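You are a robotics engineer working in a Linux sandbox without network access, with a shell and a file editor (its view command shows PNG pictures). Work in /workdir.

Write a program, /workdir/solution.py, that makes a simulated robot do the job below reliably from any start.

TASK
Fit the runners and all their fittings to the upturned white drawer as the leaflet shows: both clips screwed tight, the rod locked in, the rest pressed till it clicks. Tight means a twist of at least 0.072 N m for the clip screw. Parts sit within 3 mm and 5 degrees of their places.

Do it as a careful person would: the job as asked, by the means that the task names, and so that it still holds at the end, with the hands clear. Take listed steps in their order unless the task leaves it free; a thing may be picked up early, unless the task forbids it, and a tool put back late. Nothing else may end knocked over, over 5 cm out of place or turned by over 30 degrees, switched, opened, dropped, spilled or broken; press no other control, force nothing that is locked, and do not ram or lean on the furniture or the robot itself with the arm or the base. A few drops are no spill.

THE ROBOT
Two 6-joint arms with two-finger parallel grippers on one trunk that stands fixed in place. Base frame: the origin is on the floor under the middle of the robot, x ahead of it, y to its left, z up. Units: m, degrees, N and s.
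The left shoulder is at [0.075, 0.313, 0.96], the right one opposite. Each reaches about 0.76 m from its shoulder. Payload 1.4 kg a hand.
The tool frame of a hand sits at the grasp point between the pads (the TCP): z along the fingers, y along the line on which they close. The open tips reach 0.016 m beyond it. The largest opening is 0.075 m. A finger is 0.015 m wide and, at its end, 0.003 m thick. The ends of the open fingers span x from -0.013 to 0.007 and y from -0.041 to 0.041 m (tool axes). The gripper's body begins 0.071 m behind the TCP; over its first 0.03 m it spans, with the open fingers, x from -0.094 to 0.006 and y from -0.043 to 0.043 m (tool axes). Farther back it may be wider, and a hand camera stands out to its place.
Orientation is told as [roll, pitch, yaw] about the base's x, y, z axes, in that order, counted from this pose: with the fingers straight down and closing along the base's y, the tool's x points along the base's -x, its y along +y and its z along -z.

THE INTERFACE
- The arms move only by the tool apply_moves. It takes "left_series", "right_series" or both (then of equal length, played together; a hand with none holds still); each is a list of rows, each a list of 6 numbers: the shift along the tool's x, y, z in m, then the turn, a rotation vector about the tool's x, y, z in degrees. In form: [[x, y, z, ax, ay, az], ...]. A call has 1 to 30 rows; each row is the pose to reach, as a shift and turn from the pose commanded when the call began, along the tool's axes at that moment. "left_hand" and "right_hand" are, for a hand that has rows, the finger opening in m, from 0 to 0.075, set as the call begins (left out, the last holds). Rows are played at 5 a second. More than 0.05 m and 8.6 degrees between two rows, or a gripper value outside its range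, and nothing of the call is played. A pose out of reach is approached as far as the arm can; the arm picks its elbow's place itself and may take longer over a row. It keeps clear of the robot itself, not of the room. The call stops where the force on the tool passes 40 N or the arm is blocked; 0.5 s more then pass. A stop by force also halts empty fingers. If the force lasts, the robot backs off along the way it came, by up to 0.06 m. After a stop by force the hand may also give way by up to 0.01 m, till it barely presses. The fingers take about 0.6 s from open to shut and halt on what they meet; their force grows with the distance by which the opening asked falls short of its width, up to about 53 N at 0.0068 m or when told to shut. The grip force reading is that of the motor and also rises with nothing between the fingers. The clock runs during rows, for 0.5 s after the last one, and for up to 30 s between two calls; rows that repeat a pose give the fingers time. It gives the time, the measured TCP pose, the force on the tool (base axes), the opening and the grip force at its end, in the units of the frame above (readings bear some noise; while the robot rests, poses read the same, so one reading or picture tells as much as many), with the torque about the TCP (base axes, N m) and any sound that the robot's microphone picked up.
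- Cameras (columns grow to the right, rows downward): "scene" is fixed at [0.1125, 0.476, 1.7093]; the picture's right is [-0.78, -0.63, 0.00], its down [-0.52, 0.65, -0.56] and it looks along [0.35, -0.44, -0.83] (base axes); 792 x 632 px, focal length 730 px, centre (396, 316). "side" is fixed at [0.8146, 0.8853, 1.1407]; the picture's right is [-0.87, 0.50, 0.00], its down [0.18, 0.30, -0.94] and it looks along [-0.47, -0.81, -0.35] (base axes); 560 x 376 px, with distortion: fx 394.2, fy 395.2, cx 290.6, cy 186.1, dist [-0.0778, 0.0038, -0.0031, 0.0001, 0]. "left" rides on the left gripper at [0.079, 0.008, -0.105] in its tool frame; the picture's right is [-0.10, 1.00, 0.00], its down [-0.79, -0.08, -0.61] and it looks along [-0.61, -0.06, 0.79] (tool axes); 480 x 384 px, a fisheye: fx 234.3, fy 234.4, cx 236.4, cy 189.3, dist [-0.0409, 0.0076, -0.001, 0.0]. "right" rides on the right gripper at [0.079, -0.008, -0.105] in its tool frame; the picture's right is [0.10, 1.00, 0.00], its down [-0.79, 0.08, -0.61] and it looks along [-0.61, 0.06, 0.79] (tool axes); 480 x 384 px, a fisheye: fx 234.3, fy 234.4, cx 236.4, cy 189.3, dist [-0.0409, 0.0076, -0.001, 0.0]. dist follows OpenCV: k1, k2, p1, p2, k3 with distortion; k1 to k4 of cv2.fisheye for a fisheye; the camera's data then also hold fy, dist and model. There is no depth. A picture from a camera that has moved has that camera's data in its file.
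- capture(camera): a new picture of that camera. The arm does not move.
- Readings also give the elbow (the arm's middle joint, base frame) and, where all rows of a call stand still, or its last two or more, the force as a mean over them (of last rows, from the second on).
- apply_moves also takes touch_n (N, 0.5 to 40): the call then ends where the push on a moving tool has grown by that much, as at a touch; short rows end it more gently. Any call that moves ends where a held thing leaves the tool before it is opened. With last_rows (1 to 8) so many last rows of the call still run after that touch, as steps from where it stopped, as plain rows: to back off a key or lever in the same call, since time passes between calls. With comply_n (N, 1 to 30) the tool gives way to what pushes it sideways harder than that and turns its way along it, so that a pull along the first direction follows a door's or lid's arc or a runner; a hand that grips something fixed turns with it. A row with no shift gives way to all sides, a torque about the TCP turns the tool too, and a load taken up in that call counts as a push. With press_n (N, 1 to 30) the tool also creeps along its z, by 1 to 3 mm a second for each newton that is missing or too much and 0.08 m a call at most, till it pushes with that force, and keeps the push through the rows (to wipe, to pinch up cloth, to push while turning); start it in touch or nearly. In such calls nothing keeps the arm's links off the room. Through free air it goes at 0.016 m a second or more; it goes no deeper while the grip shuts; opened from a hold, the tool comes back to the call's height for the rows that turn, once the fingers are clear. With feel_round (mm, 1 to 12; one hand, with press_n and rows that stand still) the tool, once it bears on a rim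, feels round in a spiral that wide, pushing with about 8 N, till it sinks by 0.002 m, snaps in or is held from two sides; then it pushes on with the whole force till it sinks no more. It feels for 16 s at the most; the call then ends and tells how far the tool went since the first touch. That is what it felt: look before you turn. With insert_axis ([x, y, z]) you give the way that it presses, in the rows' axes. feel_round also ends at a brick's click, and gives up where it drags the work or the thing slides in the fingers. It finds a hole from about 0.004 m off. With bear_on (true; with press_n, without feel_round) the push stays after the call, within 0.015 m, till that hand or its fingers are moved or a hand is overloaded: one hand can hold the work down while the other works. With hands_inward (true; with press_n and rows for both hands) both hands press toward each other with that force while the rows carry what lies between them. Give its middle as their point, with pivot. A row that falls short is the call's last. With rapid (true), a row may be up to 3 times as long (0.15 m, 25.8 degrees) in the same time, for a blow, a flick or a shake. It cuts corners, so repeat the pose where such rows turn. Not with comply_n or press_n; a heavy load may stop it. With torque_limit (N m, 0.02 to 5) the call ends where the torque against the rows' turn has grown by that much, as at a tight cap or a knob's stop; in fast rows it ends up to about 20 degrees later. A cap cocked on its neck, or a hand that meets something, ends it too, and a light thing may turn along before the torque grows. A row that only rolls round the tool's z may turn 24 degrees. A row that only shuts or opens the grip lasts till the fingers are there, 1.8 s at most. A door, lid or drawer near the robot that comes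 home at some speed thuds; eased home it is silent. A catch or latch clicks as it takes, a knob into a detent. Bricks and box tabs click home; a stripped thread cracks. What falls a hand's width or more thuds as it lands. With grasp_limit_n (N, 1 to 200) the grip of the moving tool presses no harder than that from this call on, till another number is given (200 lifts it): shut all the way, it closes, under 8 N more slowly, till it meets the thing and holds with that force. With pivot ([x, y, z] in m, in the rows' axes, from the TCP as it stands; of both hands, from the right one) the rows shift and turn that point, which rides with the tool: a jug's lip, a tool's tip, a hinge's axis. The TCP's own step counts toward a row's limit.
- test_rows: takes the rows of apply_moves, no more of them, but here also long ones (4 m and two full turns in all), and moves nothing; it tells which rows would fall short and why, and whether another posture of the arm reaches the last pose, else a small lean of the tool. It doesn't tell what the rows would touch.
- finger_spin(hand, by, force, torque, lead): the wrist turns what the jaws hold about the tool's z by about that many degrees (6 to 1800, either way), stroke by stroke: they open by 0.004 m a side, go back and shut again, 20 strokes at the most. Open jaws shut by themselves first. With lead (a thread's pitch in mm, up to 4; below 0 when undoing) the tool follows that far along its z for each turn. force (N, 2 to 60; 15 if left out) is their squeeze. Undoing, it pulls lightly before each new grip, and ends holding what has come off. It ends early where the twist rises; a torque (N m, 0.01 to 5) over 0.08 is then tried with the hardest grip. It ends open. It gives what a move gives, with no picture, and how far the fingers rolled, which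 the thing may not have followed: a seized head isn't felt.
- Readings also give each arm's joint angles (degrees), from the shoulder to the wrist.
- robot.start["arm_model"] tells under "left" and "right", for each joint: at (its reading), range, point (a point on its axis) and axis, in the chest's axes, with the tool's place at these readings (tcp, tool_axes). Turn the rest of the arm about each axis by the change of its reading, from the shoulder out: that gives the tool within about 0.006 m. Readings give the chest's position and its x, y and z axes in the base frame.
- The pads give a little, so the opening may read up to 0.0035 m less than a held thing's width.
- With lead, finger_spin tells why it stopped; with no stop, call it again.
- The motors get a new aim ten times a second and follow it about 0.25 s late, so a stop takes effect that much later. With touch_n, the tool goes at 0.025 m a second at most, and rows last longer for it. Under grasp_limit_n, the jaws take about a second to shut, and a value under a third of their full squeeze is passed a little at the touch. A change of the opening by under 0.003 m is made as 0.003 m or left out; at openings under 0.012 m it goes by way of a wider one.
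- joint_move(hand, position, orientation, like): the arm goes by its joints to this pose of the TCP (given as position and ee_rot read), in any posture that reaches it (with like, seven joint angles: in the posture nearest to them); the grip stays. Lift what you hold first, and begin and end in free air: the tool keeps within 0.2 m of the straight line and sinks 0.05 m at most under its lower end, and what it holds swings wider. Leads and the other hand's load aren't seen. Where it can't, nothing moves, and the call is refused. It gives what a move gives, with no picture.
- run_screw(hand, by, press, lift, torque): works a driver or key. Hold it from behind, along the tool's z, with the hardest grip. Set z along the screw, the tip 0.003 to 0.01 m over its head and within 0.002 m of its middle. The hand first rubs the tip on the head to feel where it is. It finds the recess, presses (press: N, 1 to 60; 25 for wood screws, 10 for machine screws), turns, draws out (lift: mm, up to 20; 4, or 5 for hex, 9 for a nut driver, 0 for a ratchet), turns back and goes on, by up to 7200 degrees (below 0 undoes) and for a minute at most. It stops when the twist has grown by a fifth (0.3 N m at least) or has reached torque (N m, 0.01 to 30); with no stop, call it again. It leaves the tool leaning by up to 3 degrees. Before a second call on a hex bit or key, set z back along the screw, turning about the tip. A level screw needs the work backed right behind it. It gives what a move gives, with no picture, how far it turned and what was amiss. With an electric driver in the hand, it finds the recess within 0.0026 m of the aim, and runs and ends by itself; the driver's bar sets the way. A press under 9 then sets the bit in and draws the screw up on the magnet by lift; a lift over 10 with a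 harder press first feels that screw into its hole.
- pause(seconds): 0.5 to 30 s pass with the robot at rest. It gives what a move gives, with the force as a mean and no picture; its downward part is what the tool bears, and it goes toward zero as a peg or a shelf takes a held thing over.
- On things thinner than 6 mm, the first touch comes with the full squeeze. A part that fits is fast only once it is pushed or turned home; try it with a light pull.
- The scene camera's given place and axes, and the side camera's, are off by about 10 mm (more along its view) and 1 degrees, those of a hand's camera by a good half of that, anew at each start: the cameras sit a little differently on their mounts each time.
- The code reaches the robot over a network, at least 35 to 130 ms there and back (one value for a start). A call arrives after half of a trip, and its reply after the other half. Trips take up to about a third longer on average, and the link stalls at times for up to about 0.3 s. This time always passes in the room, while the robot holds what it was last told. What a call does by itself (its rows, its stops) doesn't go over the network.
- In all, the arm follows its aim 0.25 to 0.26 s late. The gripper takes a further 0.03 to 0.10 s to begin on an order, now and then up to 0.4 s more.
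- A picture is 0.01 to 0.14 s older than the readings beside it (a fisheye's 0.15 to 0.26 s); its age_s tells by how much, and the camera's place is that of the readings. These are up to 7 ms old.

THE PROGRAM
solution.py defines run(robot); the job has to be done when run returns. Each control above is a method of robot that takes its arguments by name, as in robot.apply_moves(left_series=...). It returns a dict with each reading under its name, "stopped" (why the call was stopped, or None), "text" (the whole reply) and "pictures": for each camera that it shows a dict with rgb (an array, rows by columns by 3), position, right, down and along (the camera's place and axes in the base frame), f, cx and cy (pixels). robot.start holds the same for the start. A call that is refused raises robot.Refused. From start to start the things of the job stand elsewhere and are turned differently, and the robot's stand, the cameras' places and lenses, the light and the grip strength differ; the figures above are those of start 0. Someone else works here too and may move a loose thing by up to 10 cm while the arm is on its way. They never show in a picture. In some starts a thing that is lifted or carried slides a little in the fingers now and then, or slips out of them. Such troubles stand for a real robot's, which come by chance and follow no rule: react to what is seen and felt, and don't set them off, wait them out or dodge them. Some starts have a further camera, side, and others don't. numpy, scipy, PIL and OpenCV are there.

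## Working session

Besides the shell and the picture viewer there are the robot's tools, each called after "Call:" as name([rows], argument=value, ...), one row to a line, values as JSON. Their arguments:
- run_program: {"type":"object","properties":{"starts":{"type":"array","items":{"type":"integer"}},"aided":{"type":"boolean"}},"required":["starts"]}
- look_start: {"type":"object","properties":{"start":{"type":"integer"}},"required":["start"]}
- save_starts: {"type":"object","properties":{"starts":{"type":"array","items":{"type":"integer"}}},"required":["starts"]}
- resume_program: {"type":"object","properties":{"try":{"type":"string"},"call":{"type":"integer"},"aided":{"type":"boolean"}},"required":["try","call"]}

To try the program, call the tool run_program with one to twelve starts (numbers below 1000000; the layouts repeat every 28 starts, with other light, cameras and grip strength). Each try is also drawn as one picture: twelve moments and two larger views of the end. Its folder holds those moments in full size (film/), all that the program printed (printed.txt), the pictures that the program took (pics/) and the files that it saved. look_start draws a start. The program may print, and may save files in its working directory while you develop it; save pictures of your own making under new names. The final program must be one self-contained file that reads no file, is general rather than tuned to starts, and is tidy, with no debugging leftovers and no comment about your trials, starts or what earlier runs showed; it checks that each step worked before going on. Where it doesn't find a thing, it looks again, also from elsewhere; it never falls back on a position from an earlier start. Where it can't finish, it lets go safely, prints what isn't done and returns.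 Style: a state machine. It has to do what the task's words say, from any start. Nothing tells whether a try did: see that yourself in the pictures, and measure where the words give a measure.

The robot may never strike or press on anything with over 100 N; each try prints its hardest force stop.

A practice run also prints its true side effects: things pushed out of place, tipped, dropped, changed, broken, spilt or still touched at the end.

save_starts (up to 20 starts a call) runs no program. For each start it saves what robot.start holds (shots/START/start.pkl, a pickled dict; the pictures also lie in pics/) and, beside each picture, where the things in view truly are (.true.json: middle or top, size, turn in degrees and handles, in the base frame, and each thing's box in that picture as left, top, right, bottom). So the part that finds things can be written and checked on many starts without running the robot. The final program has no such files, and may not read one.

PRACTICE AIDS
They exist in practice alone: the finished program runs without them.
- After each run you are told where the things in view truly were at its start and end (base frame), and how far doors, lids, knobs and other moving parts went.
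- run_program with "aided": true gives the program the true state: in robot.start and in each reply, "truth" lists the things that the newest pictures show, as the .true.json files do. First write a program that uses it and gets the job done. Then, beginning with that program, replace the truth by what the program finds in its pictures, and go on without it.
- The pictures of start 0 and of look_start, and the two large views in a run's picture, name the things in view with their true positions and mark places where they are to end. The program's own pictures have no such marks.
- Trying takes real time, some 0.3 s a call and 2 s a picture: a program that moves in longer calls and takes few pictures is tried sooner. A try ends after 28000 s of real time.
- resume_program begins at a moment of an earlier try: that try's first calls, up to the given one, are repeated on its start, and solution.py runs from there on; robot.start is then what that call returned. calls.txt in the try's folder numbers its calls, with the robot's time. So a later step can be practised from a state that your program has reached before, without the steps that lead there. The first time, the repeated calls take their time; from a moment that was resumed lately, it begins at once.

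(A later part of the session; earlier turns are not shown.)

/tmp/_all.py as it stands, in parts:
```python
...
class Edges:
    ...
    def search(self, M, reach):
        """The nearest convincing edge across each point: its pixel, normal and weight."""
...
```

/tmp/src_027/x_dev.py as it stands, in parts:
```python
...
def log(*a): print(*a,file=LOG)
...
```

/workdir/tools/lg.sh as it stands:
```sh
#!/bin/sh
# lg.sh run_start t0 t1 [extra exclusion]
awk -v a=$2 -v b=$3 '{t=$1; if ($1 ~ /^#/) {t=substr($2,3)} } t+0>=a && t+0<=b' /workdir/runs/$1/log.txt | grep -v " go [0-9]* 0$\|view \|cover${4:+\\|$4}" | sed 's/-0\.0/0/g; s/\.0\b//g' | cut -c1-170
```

```bash
cd /workdir; grep -n -B6 -A6 "blocked" runs/034_start437/log.txt | grep -v "view\|cover" | cut -c1-200; echo; sh tools/lg.sh 034_start446 2035 2220 | head -70
```

```text
777- 1912 dab [-0.8 0.5 0.0] [-0.1 -0.3 1.2 -0.2 -0.4 0.0] TRUE([98.0 113.0 132.0] -90 2)
779- 1912 held 0.62 0.62 60 [0.6 -0.0 0.7 -0.0 -3.1 -0.0] tilt 3/2 ERR[1.1 1.1 -0.7]
780- 1912 lined [0.1 0.1 0.5]
781- 1916 push 17 [-8.0 1.1 -0.6 0.8 1.0 -0.6] [-6.4 4.3 14.8] () TRUE([92.0 114.0 136.0] -91 2)
782- 1919 push 22 [-9.3 2.4 -3.7 1.1 1.1 -0.5] [-1.2 0.4 20.1] () TRUE([93.0 114.0 135.0] -91 1)
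783:   #833 t=1921 apply_moves {'stopped': 'stopped in row 9 (left hand): the arm was blocked; the commanded pose is now the measured one', 'stopped in row 9 (left hand)': 'the arm was blocked; the co
784- 1921 push 27 [-5.3 0.6 2.6 1.0 0.3 -0.3] [-3.2 1.4 3.8] () TRUE([94.0 114.0 136.0] -91 2)
786- 1921 held 0.59 0.59 63 [0.2 0.0 0.3 -0.0 -1.9 0.0] tilt 2/2 ERR[0.4 1.2 -1.7]
787- 1933 anchor [-0.5 13.5 -7.0 7.1 4.5 0.6] 9.571
788- 1941 anchor [-0.4 4.2 2.7 -0.4 0.5 1.5] 3.374
789- 1941 leave (2 lean26c cz-0.0 [-90.0 300.0 23.0] tilt 0)

 2035 check 0.72 [0.3 -0.3 -0.2 -0.4 1.5 -0.2] (snap) 
 2035 == left lock slot 0 #914 [105 330 19.8] tilt 0
 2035 take L 0.4/1.4 w22 o36 lean30c cz0 tip [2.8 0 4.7] c [0 1 0] 
 2042 hover 0.57 0.87 [0.1 0 -0.2 0.1 0.3 -0.1] tilt 0/0 ERR[0.1 0 -0.4]
 2050 reach 2 [-2.2 0.3 -1.1] [0.3 1.2 -0.1] [0 2.9 1.1 1.1 -0.9 0.2]
 2052 shut 0.0208 0.022 59.1
 2052 held 0.56 0.56 65 [-0.2 0 0.1 0 1 -0.1] tilt 1/0 ERR[0.3 0.5 -0.3]
 2054 leave (-1 lean31c cz0 [99 114 129] tilt 0)
 2057 held 0.25 0.56 72 [-3.1 0 -4.9 0 -47.3 0] tilt 46/0 ERR[-0.5 -1 5.2]
 2064 dab [0 0 0] [-27.1 4.4 1.2 -7.7 -27 0.4] TRUE([66 120 131] -91 18)
 2074 anchor [0.3 -31.3 48.8 -23.6 -0.3 0.2] 5.974
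 2074 held 0.31 0.31 72 [-0.1 0 -0.1 0 -0.1 -0.1] tilt 30/19 ERR[13.7 -4.1 13.5]
   #934 t=2078 apply_moves {'stopped': 'stopped in row 11 (left hand): the arm was blocked; the commanded pose is now the measured one', 'stopped in row 11 (left hand)': 
 2078 TROUBLE insert Trouble() (insert)
 2088 anchor [0.4 -37.1 54.3 -38.3 0.6 -1.7] 10.77
   #941 t=2090 apply_moves {'left hand out of reach, approached as far as the arm can': 'row 7 (row 7: joint 4 at its end (1 is at the shoulder); short by 0.016 m and 2 d
 2101 anchor [-0.2 -4.7 22.4 1.5 0.6 1.7] 9.813
 2109 anchor [-1.8 -19.4 37.2 -17.8 -1.7 -0.8] 1.632
 2109 leave (2 lean4f cz0 [-89.3 300 25.2] tilt 12)
 2113 held 0.35 0.35 69 [-0.3 -0.1 -0.2 -0.1 -0.6 -0.1] tilt 15/30 ERR[-1.4 -2 2]
   #956 t=2122 apply_moves {'left hand out of reach, approached as far as the arm can': "row 1 (row 1: the arm can't take that pose from this posture; short by 0 m and 3 
 2126 laid [-73.8 294.5 30.8] TRUE([-84 296 26] -90 25)
 2136 anchor [0.6 -40.8 49.9 -69.7 9.9 -0.7] 12.88
 2144 anchor [0.7 0.1 -1 1.5 1.6 0.2] 0.221
 2147 sighting ((left lock 0.75)) 0.06 tilt 28/25 ERR[0.5 0.5 -0.8]
 2147 == left lock loose 3 #970 [-83.5 296.5 25.2] tilt 28
 2147 take L 0.8/1.8 w22 o36 lean58c cz0 tip [2.8 0 4.7] c [0 1 0] 
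 2151 hover 0.77 0.82 [1.4 0.2 0.4 0.5 1.1 1.5] tilt 27/25 ERR[2 0.7 -0.4]
 2159 reach 2 [-6.6 0.6 -4.9] [-0.9 -0.2 -0.4] [0 2.9 1.1 1.1 -0.9 0.2]
 2161 shut 0.0208 0.022 59
 2161 held 0.63 0.63 64 [-0.6 -0.1 -0.4 0 1 -0.1] tilt 26/27 ERR[1 1 -0.6]
 2164 leave (-1 lean31c cz0 [99 114 129] tilt 0)
 2167 held 0.48 0.48 67 [-1.2 -0.2 -0.4 0 -3.3 -0.2] tilt 4/1 ERR[3.5 -0.2 0.7]
 2173 dab [0 0 0] [-1.2 0.3 4 0.2 0.5 0] TRUE([95 115 136] -90 3)
 2181 dab [0.7 -0.1 0] [3 -0.8 1.4 -0.5 -0.1 -0.1] TRUE([99 114 132] -90 3)
 2181 held 0.32 0.56 65 [2.3 -0.1 0.2 0 -1.7 -0.1] tilt 2/3 ERR[0.2 -0.1 -1]
 2181 lined [0.3 -0.2 0.1]
 2184 push 17 [-4.8 1.4 -1.3 0.1 0.7 0] [-6 1.3 14.6] () TRUE([96 114 135] -90 4)
 2187 push 22 [-4.5 0.9 -3.2 0.2 0.9 -0.1] [-3.6 1.8 19.7] () TRUE([97 114 135] -90 4)
 2190 push 27 [-6.2 0.7 -6.8 0.3 1.2 -0.2] [-0.5 0.2 24.7] () TRUE([97 115 135] -90 4)
   #990 t=2192 apply_moves {'stopped': 'stopped in row 9 (left hand): the arm was blocked; the commanded pose is now the measured one', 'heard': 'snap', 'stopped in row 9
 2192 push 31 [-0.5 -1 -2.7 0.1 0.4 0.1] [-1.3 -0.4 3.4] (snap) TRUE([99 114 131] -90 4)
 2205 anchor [-0.4 9.4 10.6 -3.3 4.2 1.1] 13.77
 2213 anchor [-1 2.6 -4.8 3.9 1.5 -0.5] 1.44
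 2213 check 0.64 [0.2 -0.5 -0.1 0 -0.2 -0.4] (snap) TRUE([99 114 131] -90 0)
 2217 END sim 2217 calls 1002 real 4258 cpu 76 rss 388 apply_moves 3883 capture 289
```

```bash
cd /workdir; cat tools/ed.py; cat tools/sv.py; cat tools/zv.py; grep -n "view" runs/034_start446/log.txt | awk '$1+0>0' | sed -n '1,0p'; awk '$1>=2050 && $1<=2060' runs/034_start446/log.txt; cat src/c_vision.py
```

```text
def edit(f,*pairs):
    s=open('/workdir/src/'+f).read()
    for a,b in pairs:
        if isinstance(a,tuple):
            i=s.index(a[0]);j=s.index(a[1],i) if a[1] else len(s);s=s[:i]+b+s[j:]
        else:
            assert s.count(a)==1,(f,a,s.count(a));s=s.replace(a,b)
    open('/workdir/src/'+f,'w').write(s)
"""sv.py run_start cols scale n1 n2 ...: logged views with the model's outline"""
import sys;sys.path.insert(0,'/workdir/tools');from dev import *
load('a_base','b_shapes','c_vision','d_models','e_arm','f_scene','g_space')
folder='/workdir/runs/'+sys.argv[1];L=logged(folder);scene=Scene();ims=[]
for a in sys.argv[4:]:
    n=int(a.rstrip('r'));v,d=view_of(folder,n,L);scene_of(scene,d)
    B=scene.landmarks()+scene.bodies('loose','set')
    if d['held'] is not None: B.append([p for p in scene.parts if p.name==d['part']][0].body(d['tool']@d['held']))
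    im=draw(v,[] if a.endswith('r') else [outline(v,B,v.riders())[::2]],float(sys.argv[3]));cv2.putText(im,a,(3,14),0,0.5,(0,255,0),1);ims.append(im)
grid(ims,int(sys.argv[2]))
"""zv.py run_start cols zoom half n1 n2 ...: logged views cropped round the current part, raw and with outline"""
import sys;sys.path.insert(0,'/workdir/tools');from dev import *
load('a_base','b_shapes','c_vision','d_models','e_arm','f_scene','g_space')
folder='/workdir/runs/'+sys.argv[1];L=logged(folder);scene=Scene();ims=[];z=float(sys.argv[3]);h=int(sys.argv[4])
for a in sys.argv[5:]:
    n=int(a);v,d=view_of(folder,n,L);scene_of(scene,d);p=[p for p in scene.parts if p.name==d['part']][0]
    b=p.body(d['tool']@d['held']) if d['held'] is not None else p.body()
    c=np.clip(v.project(b.centre())[0],h,(v.width-h-1,v.height-h-1)).astype(int)
    for lines in([],[outline(v,[b],v.riders())[::3]]):
        im=draw(v,lines,z)[int((c[1]-h)*z):int((c[1]+h)*z),int((c[0]-h)*z):int((c[0]+h)*z)].copy();cv2.putText(im,a,(3,14),0,0.5,(0,255,0),1);ims.append(im)
grid(ims,int(sys.argv[2]))
2:    8   view 1 #4 0.6 [-2.0 -9.1 0.5 -0.4 -0.1 2.2]
 2050 reach 2 [-2.2 0.3 -1.1] [0.3 1.2 -0.1] [-0.0 2.9 1.1 1.1 -0.9 0.2]
 2052 shut 0.0208 0.022 59.1
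 2052   view 172 #922 0.75 [0.6 -0.3 0.1 -0.0 -0.1 0.1]
 2052 held 0.56 0.56 65 [-0.2 -0.0 0.1 0.0 1.0 -0.1] tilt 1/0 ERR[0.3 0.5 -0.3]
 2054 leave (-1 lean31c cz0.0 [99.0 114.0 129.0] tilt 0)
 2054 go 4 0
 2057   view 173 #925 0.64 [0.4 -1.2 1.1 -0.1 -0.1 -0.1]
 2057 held 0.25 0.56 72 [-3.1 0.0 -4.9 0.0 -47.3 -0.0] tilt 46/0 ERR[-0.5 -1.0 5.2]

# ---------------------------------------------------------------- pictures and edge fitting

class View:
    """A picture with its lens and the camera's pose T; own holds the bodies that ride with the camera."""

    def __init__(self, picture):
        self.rgb = np.asarray(picture['rgb'], np.float32)
        self.height, self.width = self.rgb.shape[:2]
        self.focal = vec(picture['f'], picture.get('fy', picture['f']))
        self.middle = vec(picture['cx'], picture['cy'])
        self.model = picture.get('model', 'pinhole')
        self.dist = np.asarray(picture.get('dist', np.zeros(5)), float)
        axes = np.array([picture[k] for k in ('right', 'down', 'along')], float).T
        self.T = pose(Rotation.from_matrix(axes).as_matrix(), picture['position'])
        self.own, self.others, self.colours = [], [], None
        self.gain = np.ones(3, np.float32)
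        self._slopes = {}

    def slopes(self, sigma):
        if sigma not in self._slopes:
            soft = cv2.GaussianBlur(self.rgb, (0, 0), sigma)
            self._slopes[sigma] = [cv2.Scharr(soft, -1, dx, 1 - dx, scale=1 / 32) for dx in (1, 0)]
        return self._slopes[sigma]

    def _bent(self, a):
        k, a2 = self.dist, a * a
        return a * (1 + a2 * (k[0] + a2 * (k[1] + a2 * (k[2] + a2 * k[3]))))

    def _distort(self, u):
        k1, k2, p1, p2, k3 = self.dist
        x, y = u[:, 0], u[:, 1]
        r2 = np.minimum(x * x + y * y, 2.0)
        s = 1 + r2 * (k1 + r2 * (k2 + r2 * k3))
        return np.c_[x * s + 2 * p1 * x * y + p2 * (r2 + 2 * x * x), y * s + p1 * (r2 + 2 * y * y) + 2 * p2 * x * y]

    def project(self, points):
        c = (np.atleast_2d(points) - self.T[:3, 3]) @ self.T[:3, :3]
        if self.model == 'fisheye':
            r = np.maximum(np.hypot(c[:, 0], c[:, 1]), 1e-9)
            u = c[:, :2] * (self._bent(np.minimum(np.arctan2(r, c[:, 2]), 1.8)) / r)[:, None]
        else:
            u = self._distort(c[:, :2] / np.maximum(c[:, 2:], 1e-4))
        return u * self.focal + self.middle

    def rays(self, pixels):
        u = (np.atleast_2d(pixels) - self.middle) / self.focal
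        if self.model == 'fisheye':
            r = np.maximum(np.hypot(u[:, 0], u[:, 1]), 1e-9)
            a = r.copy()
            for _ in range(6):
                a += r - self._bent(a)
            c = np.c_[u * (np.sin(a) / r)[:, None], np.cos(a)]
        else:
            v = u.copy()
            for _ in range(6):
                v += u - self._distort(v)
            c = np.c_[v, np.ones(len(v))]
            c /= np.linalg.norm(c, axis=1, keepdims=True)
        return c @ self.T[:3, :3].T

    def inside(self, pixels, margin=3):
        x, y = pixels[:, 0], pixels[:, 1]
        ok = (x > margin) & (y > margin) & (x < self.width - 1 - margin) & (y < self.height - 1 - margin)
        if self.model == 'fisheye':
            ok &= np.hypot(x - self.middle[0], y - self.middle[1]) < 1.05 * self.focal[0] - margin
        return ok

    def riders(self):
        return [b.moved(self.T) for b in self.own] + self.others

    def sample(self, image, pixels, how=cv2.INTER_LINEAR):
        p = np.asarray(pixels, np.float32)
        return cv2.remap(image, p[..., 0], p[..., 1], how, borderMode=cv2.BORDER_REPLICATE)


def shade(paint, normal):
    """The colour that a face of this paint and facing is expected to show."""
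    return COLOURS[paint] * (0.68 + 0.32 * normal[:, 2:3]).astype(np.float32)


class Edges:
    """The edge points of the moving bodies that a view should show, with the colours on both sides."""

    def __init__(self, view, moving, fixed, most=900):
        eye = view.T[:3, 3]
        points, tangents, ids = [], [], []
        for b, body in enumerate(moving):
            s, R = body.shape, body.T[:3, :3]
            to_eye = (eye - body.T[:3, 3]) @ R - s.points
            f1, f2 = (to_eye * s.n1).sum(1) > 0, (to_eye * s.n2).sum(1) > 0
            keep = np.flatnonzero((f1 != f2) | (f1 & s.crease))
            points.append(apply(body.T, s.points[keep]))
            tangents.append(s.tangents[keep] @ R.T)
            ids.append(np.c_[np.full(len(keep), b), s.owner[keep], keep])
        P, tangent, ids = np.vstack(points), np.vstack(tangents), np.vstack(ids)
        px, dist = view.project(P), np.linalg.norm(P - eye, axis=1)
        along = view.project(P + 1e-4 * tangent) - px
        length = np.linalg.norm(along, axis=1)
        keep = np.flatnonzero(view.inside(px) & (length > 0.2e-4 * view.focal[0] / dist))
        cell = np.c_[px[keep] // 2, np.arctan2(along[keep, 1], along[keep, 0]) % math.pi // 0.8, dist[keep] // 0.004]
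        keep = keep[np.unique(cell @ [1, 1e3, 1e6, 1e7], return_index=True)[1]]
        if len(keep) > 2 * most:
            keep = np.random.default_rng(0).choice(keep, 2 * most, replace=False)
        P, tangent, ids, px, dist = P[keep], tangent[keep], ids[keep], px[keep], dist[keep]
        normal = np.c_[-along[keep, 1], along[keep, 0]] / length[keep, None]
        offsets = vec(-0.35, 0.35, -2.2, 2.2)
        rays = view.rays((px[None] + offsets[:, None, None] * normal[None]).reshape(-1, 2))
        met = cast(eye, rays, list(moving) + list(fixed))
        depth, which, part, paint = (m.reshape(4, -1) for m in met[:4])
        facing = met[4].reshape(4, -1, 3)
        slack = 0.0003 + 2.0 * dist / view.focal[0]
        mine = (which[:2] == ids[:, 0]) & (part[:2] == ids[:, 1]) & (np.abs(depth[:2] - dist) < slack)
        seen = mine.any(0) & (depth[:2] > dist - slack).all(0)
        dull = (paint == PAINT['hand']) | (paint == PAINT['black'])
        alike = lambda i, j: (paint[i] == paint[j]) & ((facing[i] * facing[j]).sum(1) > 0.8) | dull[i] & dull[j]
        keep = np.flatnonzero(seen & ~alike(2, 3) & ~(alike(0, 1) & (alike(0, 2) | alike(1, 3))))
        self.view, self.P, self.tangent, self.ids = view, P[keep], tangent[keep], ids[keep]
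        self.paints = paint[2:, keep]
        self.colours = [shade(paint[i, keep], facing[i, keep]) * view.gain for i in (2, 3)]
        step = self.colours[1] - self.colours[0]
        size = np.linalg.norm(step, axis=1)
        self.signed = (size > 0.22 * np.linalg.norm(self.colours[0] + self.colours[1], axis=1) / 2) \
            & ((self.paints > 0).all(0) | (self.paints == PAINT['hand']).any(0))
        step = np.where(self.signed[:, None], step / np.maximum(size, 1e-6)[:, None], 0.577)
        mirror = (self.paints == PAINT['steel']) & np.isin(self.paints[::-1], WOODEN)
        cooling = np.outer(1.0 * mirror[1] - mirror[0], vec(-0.707, 0, 0.707))
        self.step = np.where(mirror.any(0)[:, None], cooling, step).astype(np.float32)
        self.crease = self.paints[0] == self.paints[1]
        self.clean = ((paint[0] == paint[2]) & (paint[1] == paint[3]))[keep]
        self.weight = np.where(self.clean, 1.0, 0.3) * np.where(self.crease, 0.5, 1.0)

    def __len__(self):
        return len(self.P)

    def place(self, M):
        P = apply(M, self.P)
        px = self.view.project(P)
        along = self.view.project(P + 1e-4 * self.tangent @ M[:3, :3].T) - px
        along /= np.maximum(np.linalg.norm(along, axis=1, keepdims=True), 1e-9)
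        return P, px, np.c_[-along[:, 1], along[:, 0]]

    def response(self, pixels, normal, sigma):
        """How strongly the picture shows each expected edge at these pixels (points by places)."""
        gx, gy = (self.view.sample(g, pixels) for g in self.view.slopes(sigma))
        n = normal.astype(np.float32)[:, None, None, :]
        across, along = gx * n[..., 0] + gy * n[..., 1], gy * n[..., 0] - gx * n[..., 1]
        size = np.sqrt((across * across).sum(2))
        signed = (across * self.step[:, None]).sum(2)
        value = np.where(self.signed[:, None], size * np.clip(2.5 * signed / (size + 1e-6) + 0.25, 0, 1), size)
        return value, np.maximum(value - np.sqrt((along * along).sum(2)), 0)

    def search(self, M, reach):
        """The nearest convincing edge across each point: its pixel, normal and weight."""
        _, px, normal = self.place(M)
        s = np.arange(-math.ceil(reach) - 1, math.ceil(reach) + 1.1, 0.5)
        value, pure = self.response(px[:, None] + s[None, :, None] * normal[:, None], normal, 0.7)
        mid = value[:, 2:-2]
        peak = (mid >= value[:, 1:-3]) & (mid > value[:, 3:-1])
        merit = pure[:, 2:-2] ** 2 / (pure[:, 2:-2] ** 2 + (4.0 * self.view.gain.mean()) ** 2)
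        rank = peak * merit * (1 + 0.02 * np.minimum(mid, 25)) * np.exp(-0.5 * (s[2:-2] / (0.7 * reach)) ** 2)
        best, i = rank.argmax(1), np.arange(len(px))
        a, b, c = value[i, best], value[i, best + 2], value[i, best + 4]
        offset = s[best + 2] + np.clip(0.5 * (a - c) / np.minimum(a - 2 * b + c, -1e-6), -0.5, 0.5)
        found = px + offset[:, None] * normal
        return found, normal, merit[i, best] * peak[i, best] * self.view.inside(found, 2)

    def linear(self, M, found, normal, centre):
        """Misses in pixels, and their change with a shift and a turn about centre."""
        P = apply(M, self.P)
        px = self.view.project(P)
        G = np.stack([((self.view.project(P + 1e-5 * e) - px) * normal).sum(1) for e in np.eye(3)], 1) / 1e-5
        return ((found - px) * normal).sum(1), np.hstack([G, np.cross(P - centre, G)])


def nudge(x, centre):
    R = exp3(x[3:])
    return pose(R, centre + x[:3] - R @ centre)


def offset_of(M, centre):
    return np.r_[apply(M, centre) - centre, log3(M[:3, :3])]


def stiffness(shift, degrees, R=np.eye(3)):
    """A prior's information matrix from its spreads along and about the axes of R."""
    spread = np.r_[np.broadcast_to(shift, 3), np.radians(np.broadcast_to(degrees, 3))]
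    B = np.kron(np.eye(2), R)
    return B @ np.diag(spread ** -2.0) @ B.T


class Fit:
    """The rigid motion M that lays the moving bodies' edges on those of the pictures."""

    def __init__(self, views, moving, fixed, centre, prior, start=None, reaches=(6, 4, 2.5, 1.5), most=900):
        M = np.eye(4) if start is None else start
        self.M, self.score, self.count, self.covariance = M, 0.0, 0, np.linalg.inv(prior)
        sets, basis = [], None
        for reach in reaches:
            if basis is None or self._drift(sets, M @ inv(basis)) > 1.0:
                now, basis = [b.moved(M) for b in moving], M
                sets = [e for e in (Edges(v, now, fixed + v.riders(), most) for v in views) if len(e) > 3]
            if not sets:
                return
            found = [e.search(M @ inv(basis), reach) for e in sets]
            for width in (0.5 * reach, 0.3 * reach, 0.25 * reach):
                H, g = prior.copy(), -prior @ offset_of(M, centre)
                pivot, misses = apply(M, centre), []
                for e, (px, normal, merit) in zip(sets, found):
                    miss, J = e.linear(M @ inv(basis), px, normal, pivot)
                    w = merit * e.weight / (1 + (miss / max(width, 0.5)) ** 2) ** 2
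                    w = w / (0.35 ** 2 * (2 + len(e) / 40))
                    H += J.T @ (J * w[:, None])
                    g += J.T @ (w * miss)
                    misses.append(miss)
                M = nudge(np.linalg.solve(H, g), pivot) @ M
        self.M, self.sets, self.covariance = M, sets, np.linalg.inv(H)
        self.agree = [f[2] * np.exp(-0.5 * (miss / 0.7) ** 2) for f, miss in zip(found, misses)]
        self.count = sum(len(e) for e in sets)
        self.score = float(sum(a @ e.weight for a, e in zip(self.agree, sets)) / sum(e.weight.sum() for e in sets))

    @staticmethod
    def _drift(sets, M):
        return max(np.abs(e.view.project(apply(M, e.P)) - e.view.project(e.P)).max() for e in sets)


def best_swings(view, moving, fixed, reach, rolls=(0,), keep=1):
    """Turns of the bodies about the camera that best lay their edges on the picture's, found by trying."""
    edges = Edges(view, moving, fixed + view.riders(), 250)
    if len(edges) < 8:
        return [np.eye(4)]
    s = np.arange(-reach, reach + 0.1, 2.0) / view.focal[0]
    grid = np.array([[a, b, math.radians(r)] for r in rolls for a in s for b in s])
    _, px, normal = edges.place(np.eye(4))
    eye, axes = view.T[:3, 3], view.T[:3, :3]
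    flow = np.stack([(edges.place(nudge(np.r_[0, 0, 0, 0.01 * axes[:, k]], eye))[1] - px) / 0.01 for k in range(3)], 1)
    pure = edges.response(px[:, None] + grid @ flow, normal, 1.4)[1]
    total = edges.weight @ (pure ** 2 / (pure ** 2 + (4.0 * view.gain.mean()) ** 2))
    swings = []
    for _ in range(keep):
        best = grid[total.argmax()]
        swings.append(nudge(np.r_[0, 0, 0, axes @ best], eye))
        total[np.abs(grid - best)[:, :2].max(1) < 5 / view.focal[0]] = -1
    return swings


def best_moves(view, moving, centre, prior):
    """Some motions of the bodies that lay their edges on the picture's, found by trying ever nearer to the best ones."""
    edges, rng = Edges(view, moving, [], 120), np.random.default_rng(0)
    _, px, normal = edges.place(np.eye(4))
    flow = np.stack([(edges.place(nudge(1e-3 * e, centre))[1] - px) / 1e-3 for e in np.eye(6)], 1)
    best = np.zeros((1, 6))
    for size, sigma in ((1.0, 4), (0.3, 2.5), (0.15, 1.6)):
        tried = np.repeat(best, 4000 // len(best), 0) + size * rng.multivariate_normal(np.zeros(6), np.linalg.inv(prior), 4000)
        pure = edges.response(px[:, None] + tried @ flow, normal, sigma)[1]
        best = tried[np.argsort(-edges.weight @ (pure ** 2 / (pure ** 2 + (12 / sigma) ** 2)))[:40]]
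    return [nudge(x, centre) for x in best[:9:4]]
```

```bash
cd /workdir; export OMP_NUM_THREADS=1; python tools/zv.py 034_start446 4 3 60 172 173; cat src/i_find.py
```

```text
# ---------------------------------------------------------------- finding parts

WOOD, NEUTRAL, RED, ORANGE, BLUE = range(5)
FAMILY = np.array([WOOD if PAINT[name] in WOODEN else {'red': RED, 'orange': ORANGE, 'blue': BLUE}.get(name, NEUTRAL) for name in PAINTS])
TINTS = {'board': (0, 0, 0), 'table': (-0.2, -0.26, -0.26), 'white': (0.17, 0.3, 0.54)}
LIGHTNESS = {'black': -1.25, 'steel': -0.3, 'grey': -0.4, 'ivory': 0.05}


def main_paint(part):
    return part.shape.solids[0].paint


def colours_of(view, scene, bodies):
    """Each pixel's colour family and lightness, judged against the wood and the drawer in the same picture."""
    if view.colours is None:
        logs = np.log(cv2.GaussianBlur(view.rgb, (0, 0), 0.7) + 3)
        y, x = np.mgrid[4:view.height:8, 4:view.width:8].reshape(2, -1)
        rays = view.rays(np.c_[x, y])
        depth, _, _, paint, _ = cast(view.T[:3, 3], rays, bodies)
        paint[~view.inside(np.c_[x, y]) | ~scene.in_range(view.T[:3, 3] + rays * np.minimum(depth, 9)[:, None])] = 0
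        known = [logs[y, x][paint == PAINT[name]] - tint for name, tint in TINTS.items()]
        known = np.vstack(known) if sum(map(len, known)) > 10 else np.log(COLOURS[[PAINT['board']]])
        logs -= np.median(known - known[:, 1:2], 0) + np.median(known[:, 1])
        red, blue = logs[..., 0] - logs[..., 1], logs[..., 2] - logs[..., 1]
        cool, light = blue - red, logs[..., 1]
        rules = [(red > 0.26) & (blue < -0.55 * red) & (cool < np.interp(light, (-1.8, -0.8), (-1.3, -0.55))), (red > 0.5), cool > 0.75,
                 cool > np.interp(light, (-1.9, -1.5, -1.15, -0.5), (-0.25, -0.12, 0.02, 0.16))]
        view.colours = np.select(rules, [ORANGE, RED, BLUE, NEUTRAL], WOOD).astype(np.uint8), light
    return view.colours


def find_leaflet(views, scene, hand):
    """Takes in where the table's wood gives way to the leaflet behind one side of the board."""
    x, y = (a.ravel() for a in np.meshgrid(np.arange(0.2, 0.35, 0.002), SIGN[hand] * np.arange(0.1, 0.42, 0.005)))
    points, votes = apply(scene.table.T, np.c_[x, y, 0 * x]), np.zeros(len(x))
    for view in views:
        bodies, eye, pixels = scene.landmarks() + scene.surroundings() + view.riders(), view.T[:3, 3], view.project(points)
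        far = np.linalg.norm(points - eye, axis=1)
        seen = view.inside(pixels) & (cast(eye, (points - eye) / far[:, None], bodies)[0] > far - 0.002) & (view.score > 0.4)
        wood = colours_of(view, scene, bodies)[0][tuple(pixels[seen, ::-1].round().astype(int).T)] == WOOD
        votes[seen] += np.where(wood, 1, -1.5) / far[seen] ** 2
    lines = [(middle, slope) for middle in np.arange(0.21, 0.33, 0.002) for slope in np.arange(-0.2, 0.21, 0.01)]
    if (votes > 0).sum() > 100:
        scene.feet[hand] = max(lines, key=lambda line: votes[x < line[0] + line[1] * (y - 0.26 * SIGN[hand])].sum())
        scene.ground = ground_heights(scene.table.T, scene.feet)


class Patch:
    """The pixels of a view round a place: what is known to lie there, and where something else shows."""

    def __init__(self, view, scene, part=None, centre=None, radius=None):
        bodies = scene.landmarks(part) + scene.surroundings(part) + view.riders()
        family, light = colours_of(view, scene, bodies)
        self.view, self.eye = view, view.T[:3, 3]
        low, high = vec(0, 0), vec(view.width, view.height)
        if centre is not None:
            middle, reach = view.project(centre)[0], 1.15 * view.focal[0] * radius / max(norm(centre - self.eye), 0.05) + 3
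            low, high = np.clip(middle - reach, low, high - 4), np.clip(middle + reach, low + 4, high)
        window = np.s_[int(low[1]):int(high[1]), int(low[0]):int(high[0])]
        y, x = np.mgrid[window]
        self.size, self.pixels = x.shape, np.c_[x.ravel(), y.ravel()].astype(float)
        self.rays = view.rays(self.pixels)
        self.depth, _, _, paint, normal = cast(self.eye, self.rays, bodies)
        self.behind = self.eye + self.rays * np.minimum(self.depth, 9)[:, None]
        fair = view.inside(self.pixels) & scene.in_range(self.behind) & self._shrunk(self.depth > 0.095, 4)
        wood = self._shrunk(fair & (FAMILY[paint] == WOOD) & (paint > 0))
        white = self._shrunk(fair & (paint == PAINT['white']) & (normal[:, 2] > 0.9))
        self.rgb, self.light, shows = view.rgb[window], light[window].ravel(), family[window].ravel()
        shade = cv2.morphologyEx(light, cv2.MORPH_CLOSE, np.ones((45, 45)))[window].ravel()
        dark = self.light < np.maximum(shade, (np.median(self.light[white]) if white.any() else 0) - 0.4) - 0.45
        self.plain = wood | white
        self.shows = np.where(wood | white & ((shows != NEUTRAL) | dark), shows, WOOD)
        self.shows[white & (shows == WOOD) & dark] = NEUTRAL
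        self.family = shows

    def _shrunk(self, mask, by=2):
        return cv2.erode(mask.reshape(self.size).astype(np.uint8), disk(by)).ravel() > 0

    def blobs(self, family):
        """The connected areas of one colour family, as lists of pixel numbers."""
        mask = cv2.morphologyEx((self.shows == family).reshape(self.size).astype(np.uint8), cv2.MORPH_OPEN, disk(0.9))
        count, labels = cv2.connectedComponents(cv2.dilate(mask, disk(1.4)))
        labels = (labels * mask).ravel()
        at = np.flatnonzero(labels)
        return [at[labels[at] == k] for k in range(1, count)]

    def filled(self, mask):
        """The mask with those pixels of its blurred rim that are more like its inside than like what lies round it."""
        def mean(where):
            weight = where.reshape(self.size).astype(np.float32)
            share = cv2.GaussianBlur(weight, (0, 0), 2.0)[..., None] + 1e-6
            return cv2.GaussianBlur(self.rgb * weight[..., None], (0, 0), 2.0) / share

        rim = ~self._shrunk(~mask, 2)
        inside, outside = (((self.rgb - mean(where)) ** 2).sum(2).ravel() for where in (mask, ~rim))
        return mask | rim & self.plain & (inside < outside)

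    def drawn(self, body):
        """The pixels in which the body would show, and the colour family of each."""
        depth, _, _, paint, _ = cast(self.eye, self.rays, [body])
        return depth < self.depth + 0.001, FAMILY[paint]

    def cover(self, body):
        """How many of the body's pixels lie before a plain background, and how many of those have its colours."""
        drawn, family = self.drawn(body)
        drawn &= self.plain
        return vec(drawn.sum(), (self.shows == family)[drawn].sum())


class Spot:
    """A place where a picture shows something that isn't accounted for."""

    def __init__(self, patch, pixels, family):
        behind = patch.behind[pixels]
        ray = unit(patch.rays[pixels].mean(0))
        self.ground = float(np.percentile(behind[:, 2], 30))
        far = (self.ground + 0.007 - patch.eye[2]) / min(ray[2], -0.05)
        self.place, self.family, self.far = patch.eye + far * ray, family, far
        self.area = len(pixels) * (far / patch.view.focal[0]) ** 2
        self.light = float(np.median(patch.light[pixels]))
        self.girth = math.sqrt(np.linalg.eigvalsh(np.cov(patch.pixels[pixels].T))[0] + 0.1) * 4 * far / patch.view.focal[0]

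    def unlike(self, part):
        """How badly the spot's size and shade suit the part."""
        paint = main_paint(part)
        if FAMILY[paint] != self.family:
            return math.inf
        size = math.log(self.area / (0.22 * ConvexHull(part.hull).area))
        shade = self.light - LIGHTNESS.get(list(PAINTS)[paint], self.light)
        return (size / (1.1 if size < 0 else 0.5)) ** 2 + (shade / 0.55) ** 2 + self.far / 0.25


def spots_in(view, scene, part=None):
    patch = Patch(view, scene, part)
    spots = [Spot(patch, pixels, family) for family in (NEUTRAL, RED, ORANGE, BLUE) for pixels in patch.blobs(family) if len(pixels) > 14]
    return [s for s in spots if s.area > 25 * MM * MM and s.girth > 0.0045 and s.far < 0.42]


def even_turns(step):
    """Downward directions spread evenly over the sphere."""
    n = int(41253 / step ** 2)
    z, a = 1 - (2 * np.arange(n) + 1) / n, np.arange(n) * math.pi * (3 - math.sqrt(5))
    return np.c_[np.sqrt(1 - z * z) * np.cos(a), np.sqrt(1 - z * z) * np.sin(a), z]


def orientations(part):
    """Orientations to try for a loose part, each with the number of its rest, or -1 if it leans."""
    if part.axis is None:
        downs = even_turns(13)
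    else:
        downs = np.array([turn(EY, a) @ part.axis for a in range(0, 181, 6)])
    yaws = lambda step: np.array([turn(EZ, a) for a in range(0, 360, step)])
    flat = np.vstack([yaws(4) @ facing(down) for down, _ in part.rests])
    others = np.vstack([yaws(12) @ facing(down) for down in downs])
    return np.vstack([flat, others]), np.r_[np.repeat(np.arange(len(part.rests)), 90), np.full(len(others), -1)]


class Sighting:
    """The pose of a part near a place, from its outline and edges in some views.
    With split, the outline is taken to be that of a black thing and a lighter one which touch."""

    def __init__(self, part, views, scene, space, place, split=False):
        self.part, self.views, self.space = part, views, space
        self.fixed = scene.landmarks(part) + scene.surroundings(part)
        self.patches = [Patch(v, scene, part, place, 1.5 * part.shape.radius + 0.012) for v in views]
        self.masks = [self._mask(patch, place) for patch in self.patches]
        if split:
            self.masks = [self._own_share(patch, mask) for patch, mask in zip(self.patches, self.masks)]
        self.score, self.lead, self.T = 0.0, 0.0, None
        if max(mask.sum() for mask in self.masks) < 20:
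            return
        ranked = sorted((self.polished(*guess) for guess in self._guesses()), key=lambda found: -found[0])
        self.score, self.T = ranked[0]
        self.lead = self.score - max([score for score, T in ranked if part.apart(T, self.T) > 0.004], default=0.0)
        light = np.clip(np.median(np.concatenate([patch.light[mask] for patch, mask in zip(self.patches, self.masks)])), -1.5, 0.1)
        self.score -= np.interp(abs(light - LIGHTNESS.get(list(PAINTS)[main_paint(part)], light)), (0.55, 0.95), (0, 0.3))

    def _own_share(self, patch, mask):
        """The dark or the light share of the mask, whichever suits the part; nothing if the mask is of one shade."""
        if mask.sum() < 60 or FAMILY[main_paint(self.part)] != NEUTRAL:
            return mask & False
        low, high = np.percentile(patch.light[mask], (15, 85))
        own = mask & ((patch.light < (low + high) / 2) == (main_paint(self.part) == PAINT['black'])) & (high - low > 0.45)
        count, labels, areas, _ = cv2.connectedComponentsWithStats(cv2.morphologyEx(
            own.reshape(patch.size).astype(np.uint8), cv2.MORPH_OPEN, disk(1.4)))
        return labels.ravel() == 1 + areas[1:, 4].argmax() if count > 1 else mask & False

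    def _mask(self, patch, place):
        mask, way = np.zeros(len(patch.pixels), bool), unit(place - patch.eye)
        blobs = patch.blobs(FAMILY[main_paint(self.part)])
        misses = [np.linalg.norm(patch.rays[b] - way, axis=1).min() * norm(place - patch.eye) for b in blobs]
        near = [(len(b) / (1 + (miss / 0.006) ** 2), i) for i, (b, miss) in enumerate(zip(blobs, misses)) if miss < 0.02]
        if near:
            first = blobs[max(near)[1]]
            for b in blobs:
                spread = np.linalg.norm(patch.rays[b] - patch.rays[first].mean(0), axis=1).max() * norm(place - patch.eye)
                mask[b] = b is first or (spread < self.part.shape.radius and len(b) > 8)
            mask = patch.filled(mask)
            patch.shows[mask] = FAMILY[main_paint(self.part)]
        return mask

    def _tangents(self):
        """Planes through the cameras that touch the outline, and whether the part surely ends there."""
        normals, offsets, sure, grounds = [], [], [], []
        for patch, mask in zip(self.patches, self.masks):
            if mask.sum() < 20:
                continue
            px, ground = patch.pixels[mask], np.percentile(patch.behind[mask, 2], 20)
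            hidden = (~patch.plain | (patch.behind[:, 2] > ground + 0.003)) & ~mask
            hidden = cv2.dilate(hidden.reshape(patch.size).astype(np.uint8), disk(2)).ravel()[mask] > 0
            grounds.append(ground)
            for a in np.arange(16) * math.pi / 8:
                u = vec(math.cos(a), math.sin(a))
                i = (px @ u).argmax()
                edge = px[i] + 0.5 * u
                rays = patch.view.rays(np.array([edge, edge + vec(-u[1], u[0])]))
                normals.append(unit(np.cross(rays[1], rays[0])))
                offsets.append(normals[-1] @ patch.eye)
                sure.append(not hidden[i])
        return np.array(normals), np.array(offsets), np.array(sure), min(grounds)

    def _guesses(self):
        part, family = self.part, FAMILY[main_paint(self.part)]
        N, D, sure, ground = self._tangents()
        V = np.vstack([s.V for s in part.shape.solids if FAMILY[s.paint] == family])
        V = V[ConvexHull(V).vertices].astype(np.float32)
        R, rests = orientations(part)
        reach = np.vstack([((N @ some).astype(np.float32) @ V.T).max(2) for some in np.array_split(R, 1 + len(R) // 500)])
        A, b = np.vstack([N, EZ]), np.c_[D - reach, ground - (R[:, 2] @ part.hull.T).min(1)]
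        weight = np.r_[np.where(sure, 1, 0.02), 6.0]
        p = b * weight @ A @ np.linalg.inv(A.T @ (A * weight[:, None]))
        miss = (p @ A.T - b) / MM
        miss[:, :-1] = np.where(sure, miss[:, :-1], np.minimum(miss[:, :-1], 0))
        cost = np.log1p((miss / 0.8) ** 2).mean(1)
        corners = part.hull[::1 + len(part.hull) // 24] @ R.transpose(0, 2, 1) + p[:, None]
        cost += 0.5 * (corners[..., 2] < self.space.height(corners) - 0.003).mean(1)
        guesses = []
        for wanted, more in [(rests == k, 1) for k, rest in enumerate(part.rests) if rest[1] > 9] + [(rests >= 0, 4), (rests < 0, 6)]:
            count = len(guesses) + more
            for i in np.flatnonzero(wanted)[np.argsort(cost[wanted])][:400]:
                T = pose(R[i], p[i])
                if len(guesses) < count and all(angle(part.nearest(T, G)[:3, :3].T @ G[:3, :3]) > 22 for G, _ in guesses):
                    guesses.append((T, part.rests[rests[i]][1] if rests[i] >= 0 else 0))
        return guesses

    def polished(self, T, steadiness):
        """A guess moved on to the pictures' edges, with its score; steadiness is the tilt that its rest survives, if it has one."""
        part, flat = self.part, steadiness > 0
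        body, slack = part.body(T), 0.006 if part.long else 0.0015
        prior = stiffness((slack, slack, 0.0004), (1.5, 1.5, 8)) if flat else stiffness((slack, slack, 0.001), 8)
        fit = Fit(self.views, [body], self.fixed, body.centre(), prior, None, (9, 6) * part.long + (4, 2.5, 1.5), 150 + 250 * part.long)
        T = fit.M @ T
        both = either = 0
        for patch, mask in zip(self.patches, self.masks):
            drawn, family = patch.drawn(part.body(T))
            drawn &= patch.plain
            both += (drawn & (patch.shows == family)).sum()
            either += (drawn | mask).sum()
        overlap = both / max(either, 1)
        corners = apply(T, part.hull)
        lowest = (corners[:, 2] - self.space.height(corners)).min()
        leans = self.space.height(corners, 2).max() > corners[:, 2].min() + 0.005
        unlikely = np.interp(steadiness, (5, 15), (0.06, 0)) if flat else 0.045 if leans else 0.1
        return 0.6 * overlap + 0.4 * fit.score - unlikely - 0.02 * min(max(abs(lowest) / MM - 1.5, 0), 2), T
```

View /workdir/v/a.png

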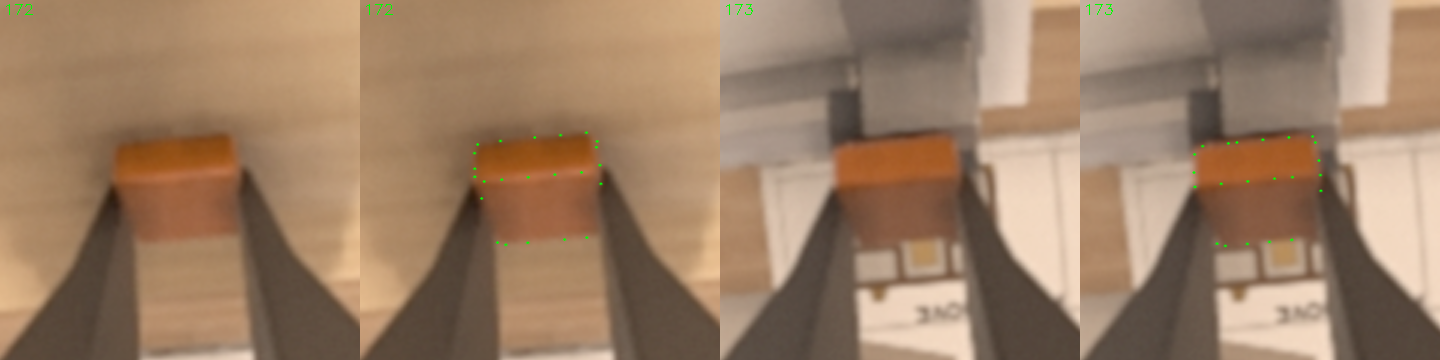

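```bash
cd /workdir; cat > /tmp/sw.py <<'E'
import re,glob
for f in sorted(glob.glob('runs/03[134]_start*/log.txt')):
    name='';prev=''
    for line in open(f):
        if ' == ' in line: name=' '.join(line.split()[2:4])
        m=re.search(r' held ([\d.]+) ([\d.]+) (\d+) \[(.*?)\](.*)',line)
        if m:
            v=[float(x) for x in m[4].split()]
            if abs(v[4])>7 or abs(v[0])>2.5 or abs(v[2])>2.5: print(f[5:17],line.split()[0],name,'|',prev,'|',m[1],m[2],m[3],v[0],v[2],v[4],m[5])
        if not any(k in line for k in(' view ',' go ','cover','   #')): prev=line.split()[1]
E
python /tmp/sw.py | cut -c1-150
```

```text
031_start340 1179 right buffer | leave | 0 0.95 17 -6.7 -5.4 26.2  tilt 118/126 ERR[0.7 1.8 -0.2]
031_start352 842 left wheel | shut | 0.26 0.62 30 7.6 5.4 -0.8  tilt 89/90 ERR[0.7 -9.2 -3.6]
031_start352 853 left wheel | leave | 0.06 0.68 58 -10.9 -2.5 -25.8  tilt 25/2 ERR[-3.3 -4.3 1.0]
031_start352 1004 left wheel | dab | 0.18 0.42 67 2.8 -2.4 26.4  tilt 26/27 ERR[-0.4 -1.5 0.2]
031_start352 1861 right lock | dab | 0.35 0.59 64 -2.5 -1.3 -17.1  tilt 17
031_start352 1869 right lock | dab | 0.27 0.71 54 4.3 2.2 22.4  tilt 22
031_start355 1044 right runner | leave | 0.42 0.6 239 0.8 3.0 0.1  tilt 1/1 ERR[0.9 0.2 -1.4]
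031_start361 1506 left runner | leave | 0.16 0.42 179 -0.2 -8.1 2.2  tilt 91/107 ERR[-3.2 -3.2 5.4]
031_start366 1256 left buffer | shut | 0.4 0.63 23 -2.5 2.8 0.5  tilt 90/92 ERR[0.7 1.5 -4.8]
031_start369 965 left wheel | shut | 0.47 0.76 32 -3.4 -0.7 -14.2  tilt 105/90 ERR[2.0 -0.8 2.3]
031_start371 2014 right bearing | shut | 0.22 0.43 41 -1.7 5.0 4.8  tilt 86/91 ERR[-2.9 1.9 -1.7]
031_start371 2022 right bearing | leave | 0.28 0.48 53 -1.7 -1.0 -7.9  tilt 42/25 ERR[-0.8 -0.4 1.7]
031_start371 2737 rod slot | anchor | 0.35 0.5 71 -5.2 1.0 1.0  tilt 16/6 ERR[0.6 -0.6 -2.0]
031_start371 2877 right lock | shut | 0.44 0.56 69 -6.7 -0.8 -43.2  tilt 44
031_start386 850 left wheel | shut | 0.32 0.45 45 5.6 8.3 -28.4  tilt 62/90 ERR[-0.2 -7.4 -5.7]
031_start386 924 left wheel | anchor | 0.05 0.42 72 -4.1 -10.5 26.2  tilt 27/29 ERR[0.8 2.0 0.8]
033_start345 1955 right lock | shut | 0.46 0.63 78 0.3 -0.7 -21.4  tilt 21
033_start345 1962 right lock | leave | 0.44 0.79 82 0.2 -0.4 25.2  tilt 24
033_start361 496 right wheel | shut | 0.39 0.61 43 4.4 -0.5 22.4  tilt 19/38 ERR[-2.8 0.4 0.6]
033_start369 849 left damper | leave | 0.38 0.52 250 -2.5 -0.1 11.2  tilt 102/93 ERR[-0.2 1.2 -0.3]
033_start393 1118 left lever | leave | 0.02 0.52 87 -2.0 -6.7 18.9  tilt 71/89 ERR[-5.1 10.4 2.7]
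033_start395 1469 left wheel | shut | 0.35 0.47 29 9.3 -0.4 48.8  tilt 87/38 ERR[1.2 -8.7 3.9]
033_start395 1479 left wheel | leave | 0.11 0.54 48 -11.9 2.9 -51.0  tilt 51/50 ERR[0.5 -3.1 -0.2]
033_start395 2073 right damper | leave | 0.32 0.69 209 -4.6 2.6 -0.0  tilt 90/90 ERR[-0.4 2.7 -1.2]
033_start405 1625 left damper | leave | 0.19 0.49 80 -4.0 0.5 2.8  tilt 26/25 ERR[2.1 0.0 -0.4]
033_start405 1809 left damper | shut | 0.35 0.5 65 1.8 -3.6 3.0  tilt 91/90 ERR[2.3 0.5 0.3]
033_start405 2726 left lock | anchor | 0.43 0.61 52 -2.8 -2.4 26.4  tilt 28/3 ERR[3.2 0.6 -2.1]
033_start405 2878 left lock | shut | 0.4 0.54 73 1.4 -0.5 -15.0  tilt 9/24 ERR[3.0 -1.6 -0.1]
033_start405 2884 left lock | leave | 0.3 0.44 66 -5.4 -0.4 -0.0  tilt 1/16 ERR[4.1 2.6 0.6]
033_start405 2976 left lock | shut | 0.45 0.6 56 0.8 0.5 -15.1  tilt 16/1 ERR[3.6 1.3 -1.7]
033_start405 2988 left lock | leave | 0.32 0.46 58 -7.3 -1.8 -35.2  tilt 35/16 ERR[5.5 4.1 1.1]
033_start406 304 left wheel | shut | 0.49 0.63 47 -1.1 -2.8 -19.8  tilt 21/39 ERR[-2.0 -0.4 -1.0]
033_start406 1367 left buffer | shut | 0.42 0.56 18 2.1 1.6 -50.5  tilt 141/93 ERR[-1.1 1.7 -5.6]
033_start407 873 right buffer | shut | 0.33 0.33 17 -2.6 -0.5 -0.3  tilt 90/92 ERR[-0.7 0.4 -1.0]
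033_start412 373 left lever | shut | 0.4 0.59 56 5.7 9.5 51.2  tilt 40/90 ERR[-1.2 2.0 -7.1]
033_start412 380 left lever | leave | 0.26 0.78 107 -8.0 -7.2 -48.0  tilt 48/50 ERR[-1.1 -0.2 -4.3]
033_start412 891 left buffer | shut | 0.43 0.64 27 -1.1 1.3 -27.0  tilt 117/92 ERR[-1.1 1.0 -4.6]
034_start428 942 left buffer | leave | 0.05 0.52 19 -5.5 -3.7 -5.9  tilt 5/39 ERR[-3.9 0.4 -0.2]
034_start431 1286 left lock | leave | 0.19 0.52 104 -4.1 3.7 -7.5  tilt 17/17 ERR[1.3 0.7 0.1]
034_start431 1940 right buffer | leave | 0.29 0.81 20 1.8 2.7 -43.9  tilt 137/178 ERR[-1.6 1.6 -3.6]
034_start432 1464 right bearing | leave | 0.3 0.94 47 2.3 3.1 1.5  tilt 1
034_start444 1383 right damper | leave | 0.14 0.59 249 -3.6 -1.0 3.8  tilt 95
034_start444 1824 left bearing | push | 0.45 0.6 52 5.3 -4.1 15.9  tilt 16/1 ERR[-3.2 0.6 0.6]
034_start444 1886 left bearing | leave | 0.25 0.61 109 1.3 3.5 -2.9  tilt 3/1 ERR[-1.3 -0.1 1.3]
034_start446 1109 left runner | held | 0.32 0.59 201 0.9 3.9 0.5  tilt 1/1 ERR[0.3 0.4 -0.4]
034_start446 1561 right buffer | dab | 0 0.56 17 2.1 -0.5 36.0  tilt 38/4 ERR[1.0 -0.1 6.5]
034_start446 1884 rod slot | push | 0.18 0.44 41 3.1 -5.7 2.5  tilt 165/5 ERR[-0.3 4.3 2.3]
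034_start446 2057 left lock | leave | 0.25 0.56 72 -3.1 -4.9 -47.3  tilt 46/0 ERR[-0.5 -1.0 5.2]
```

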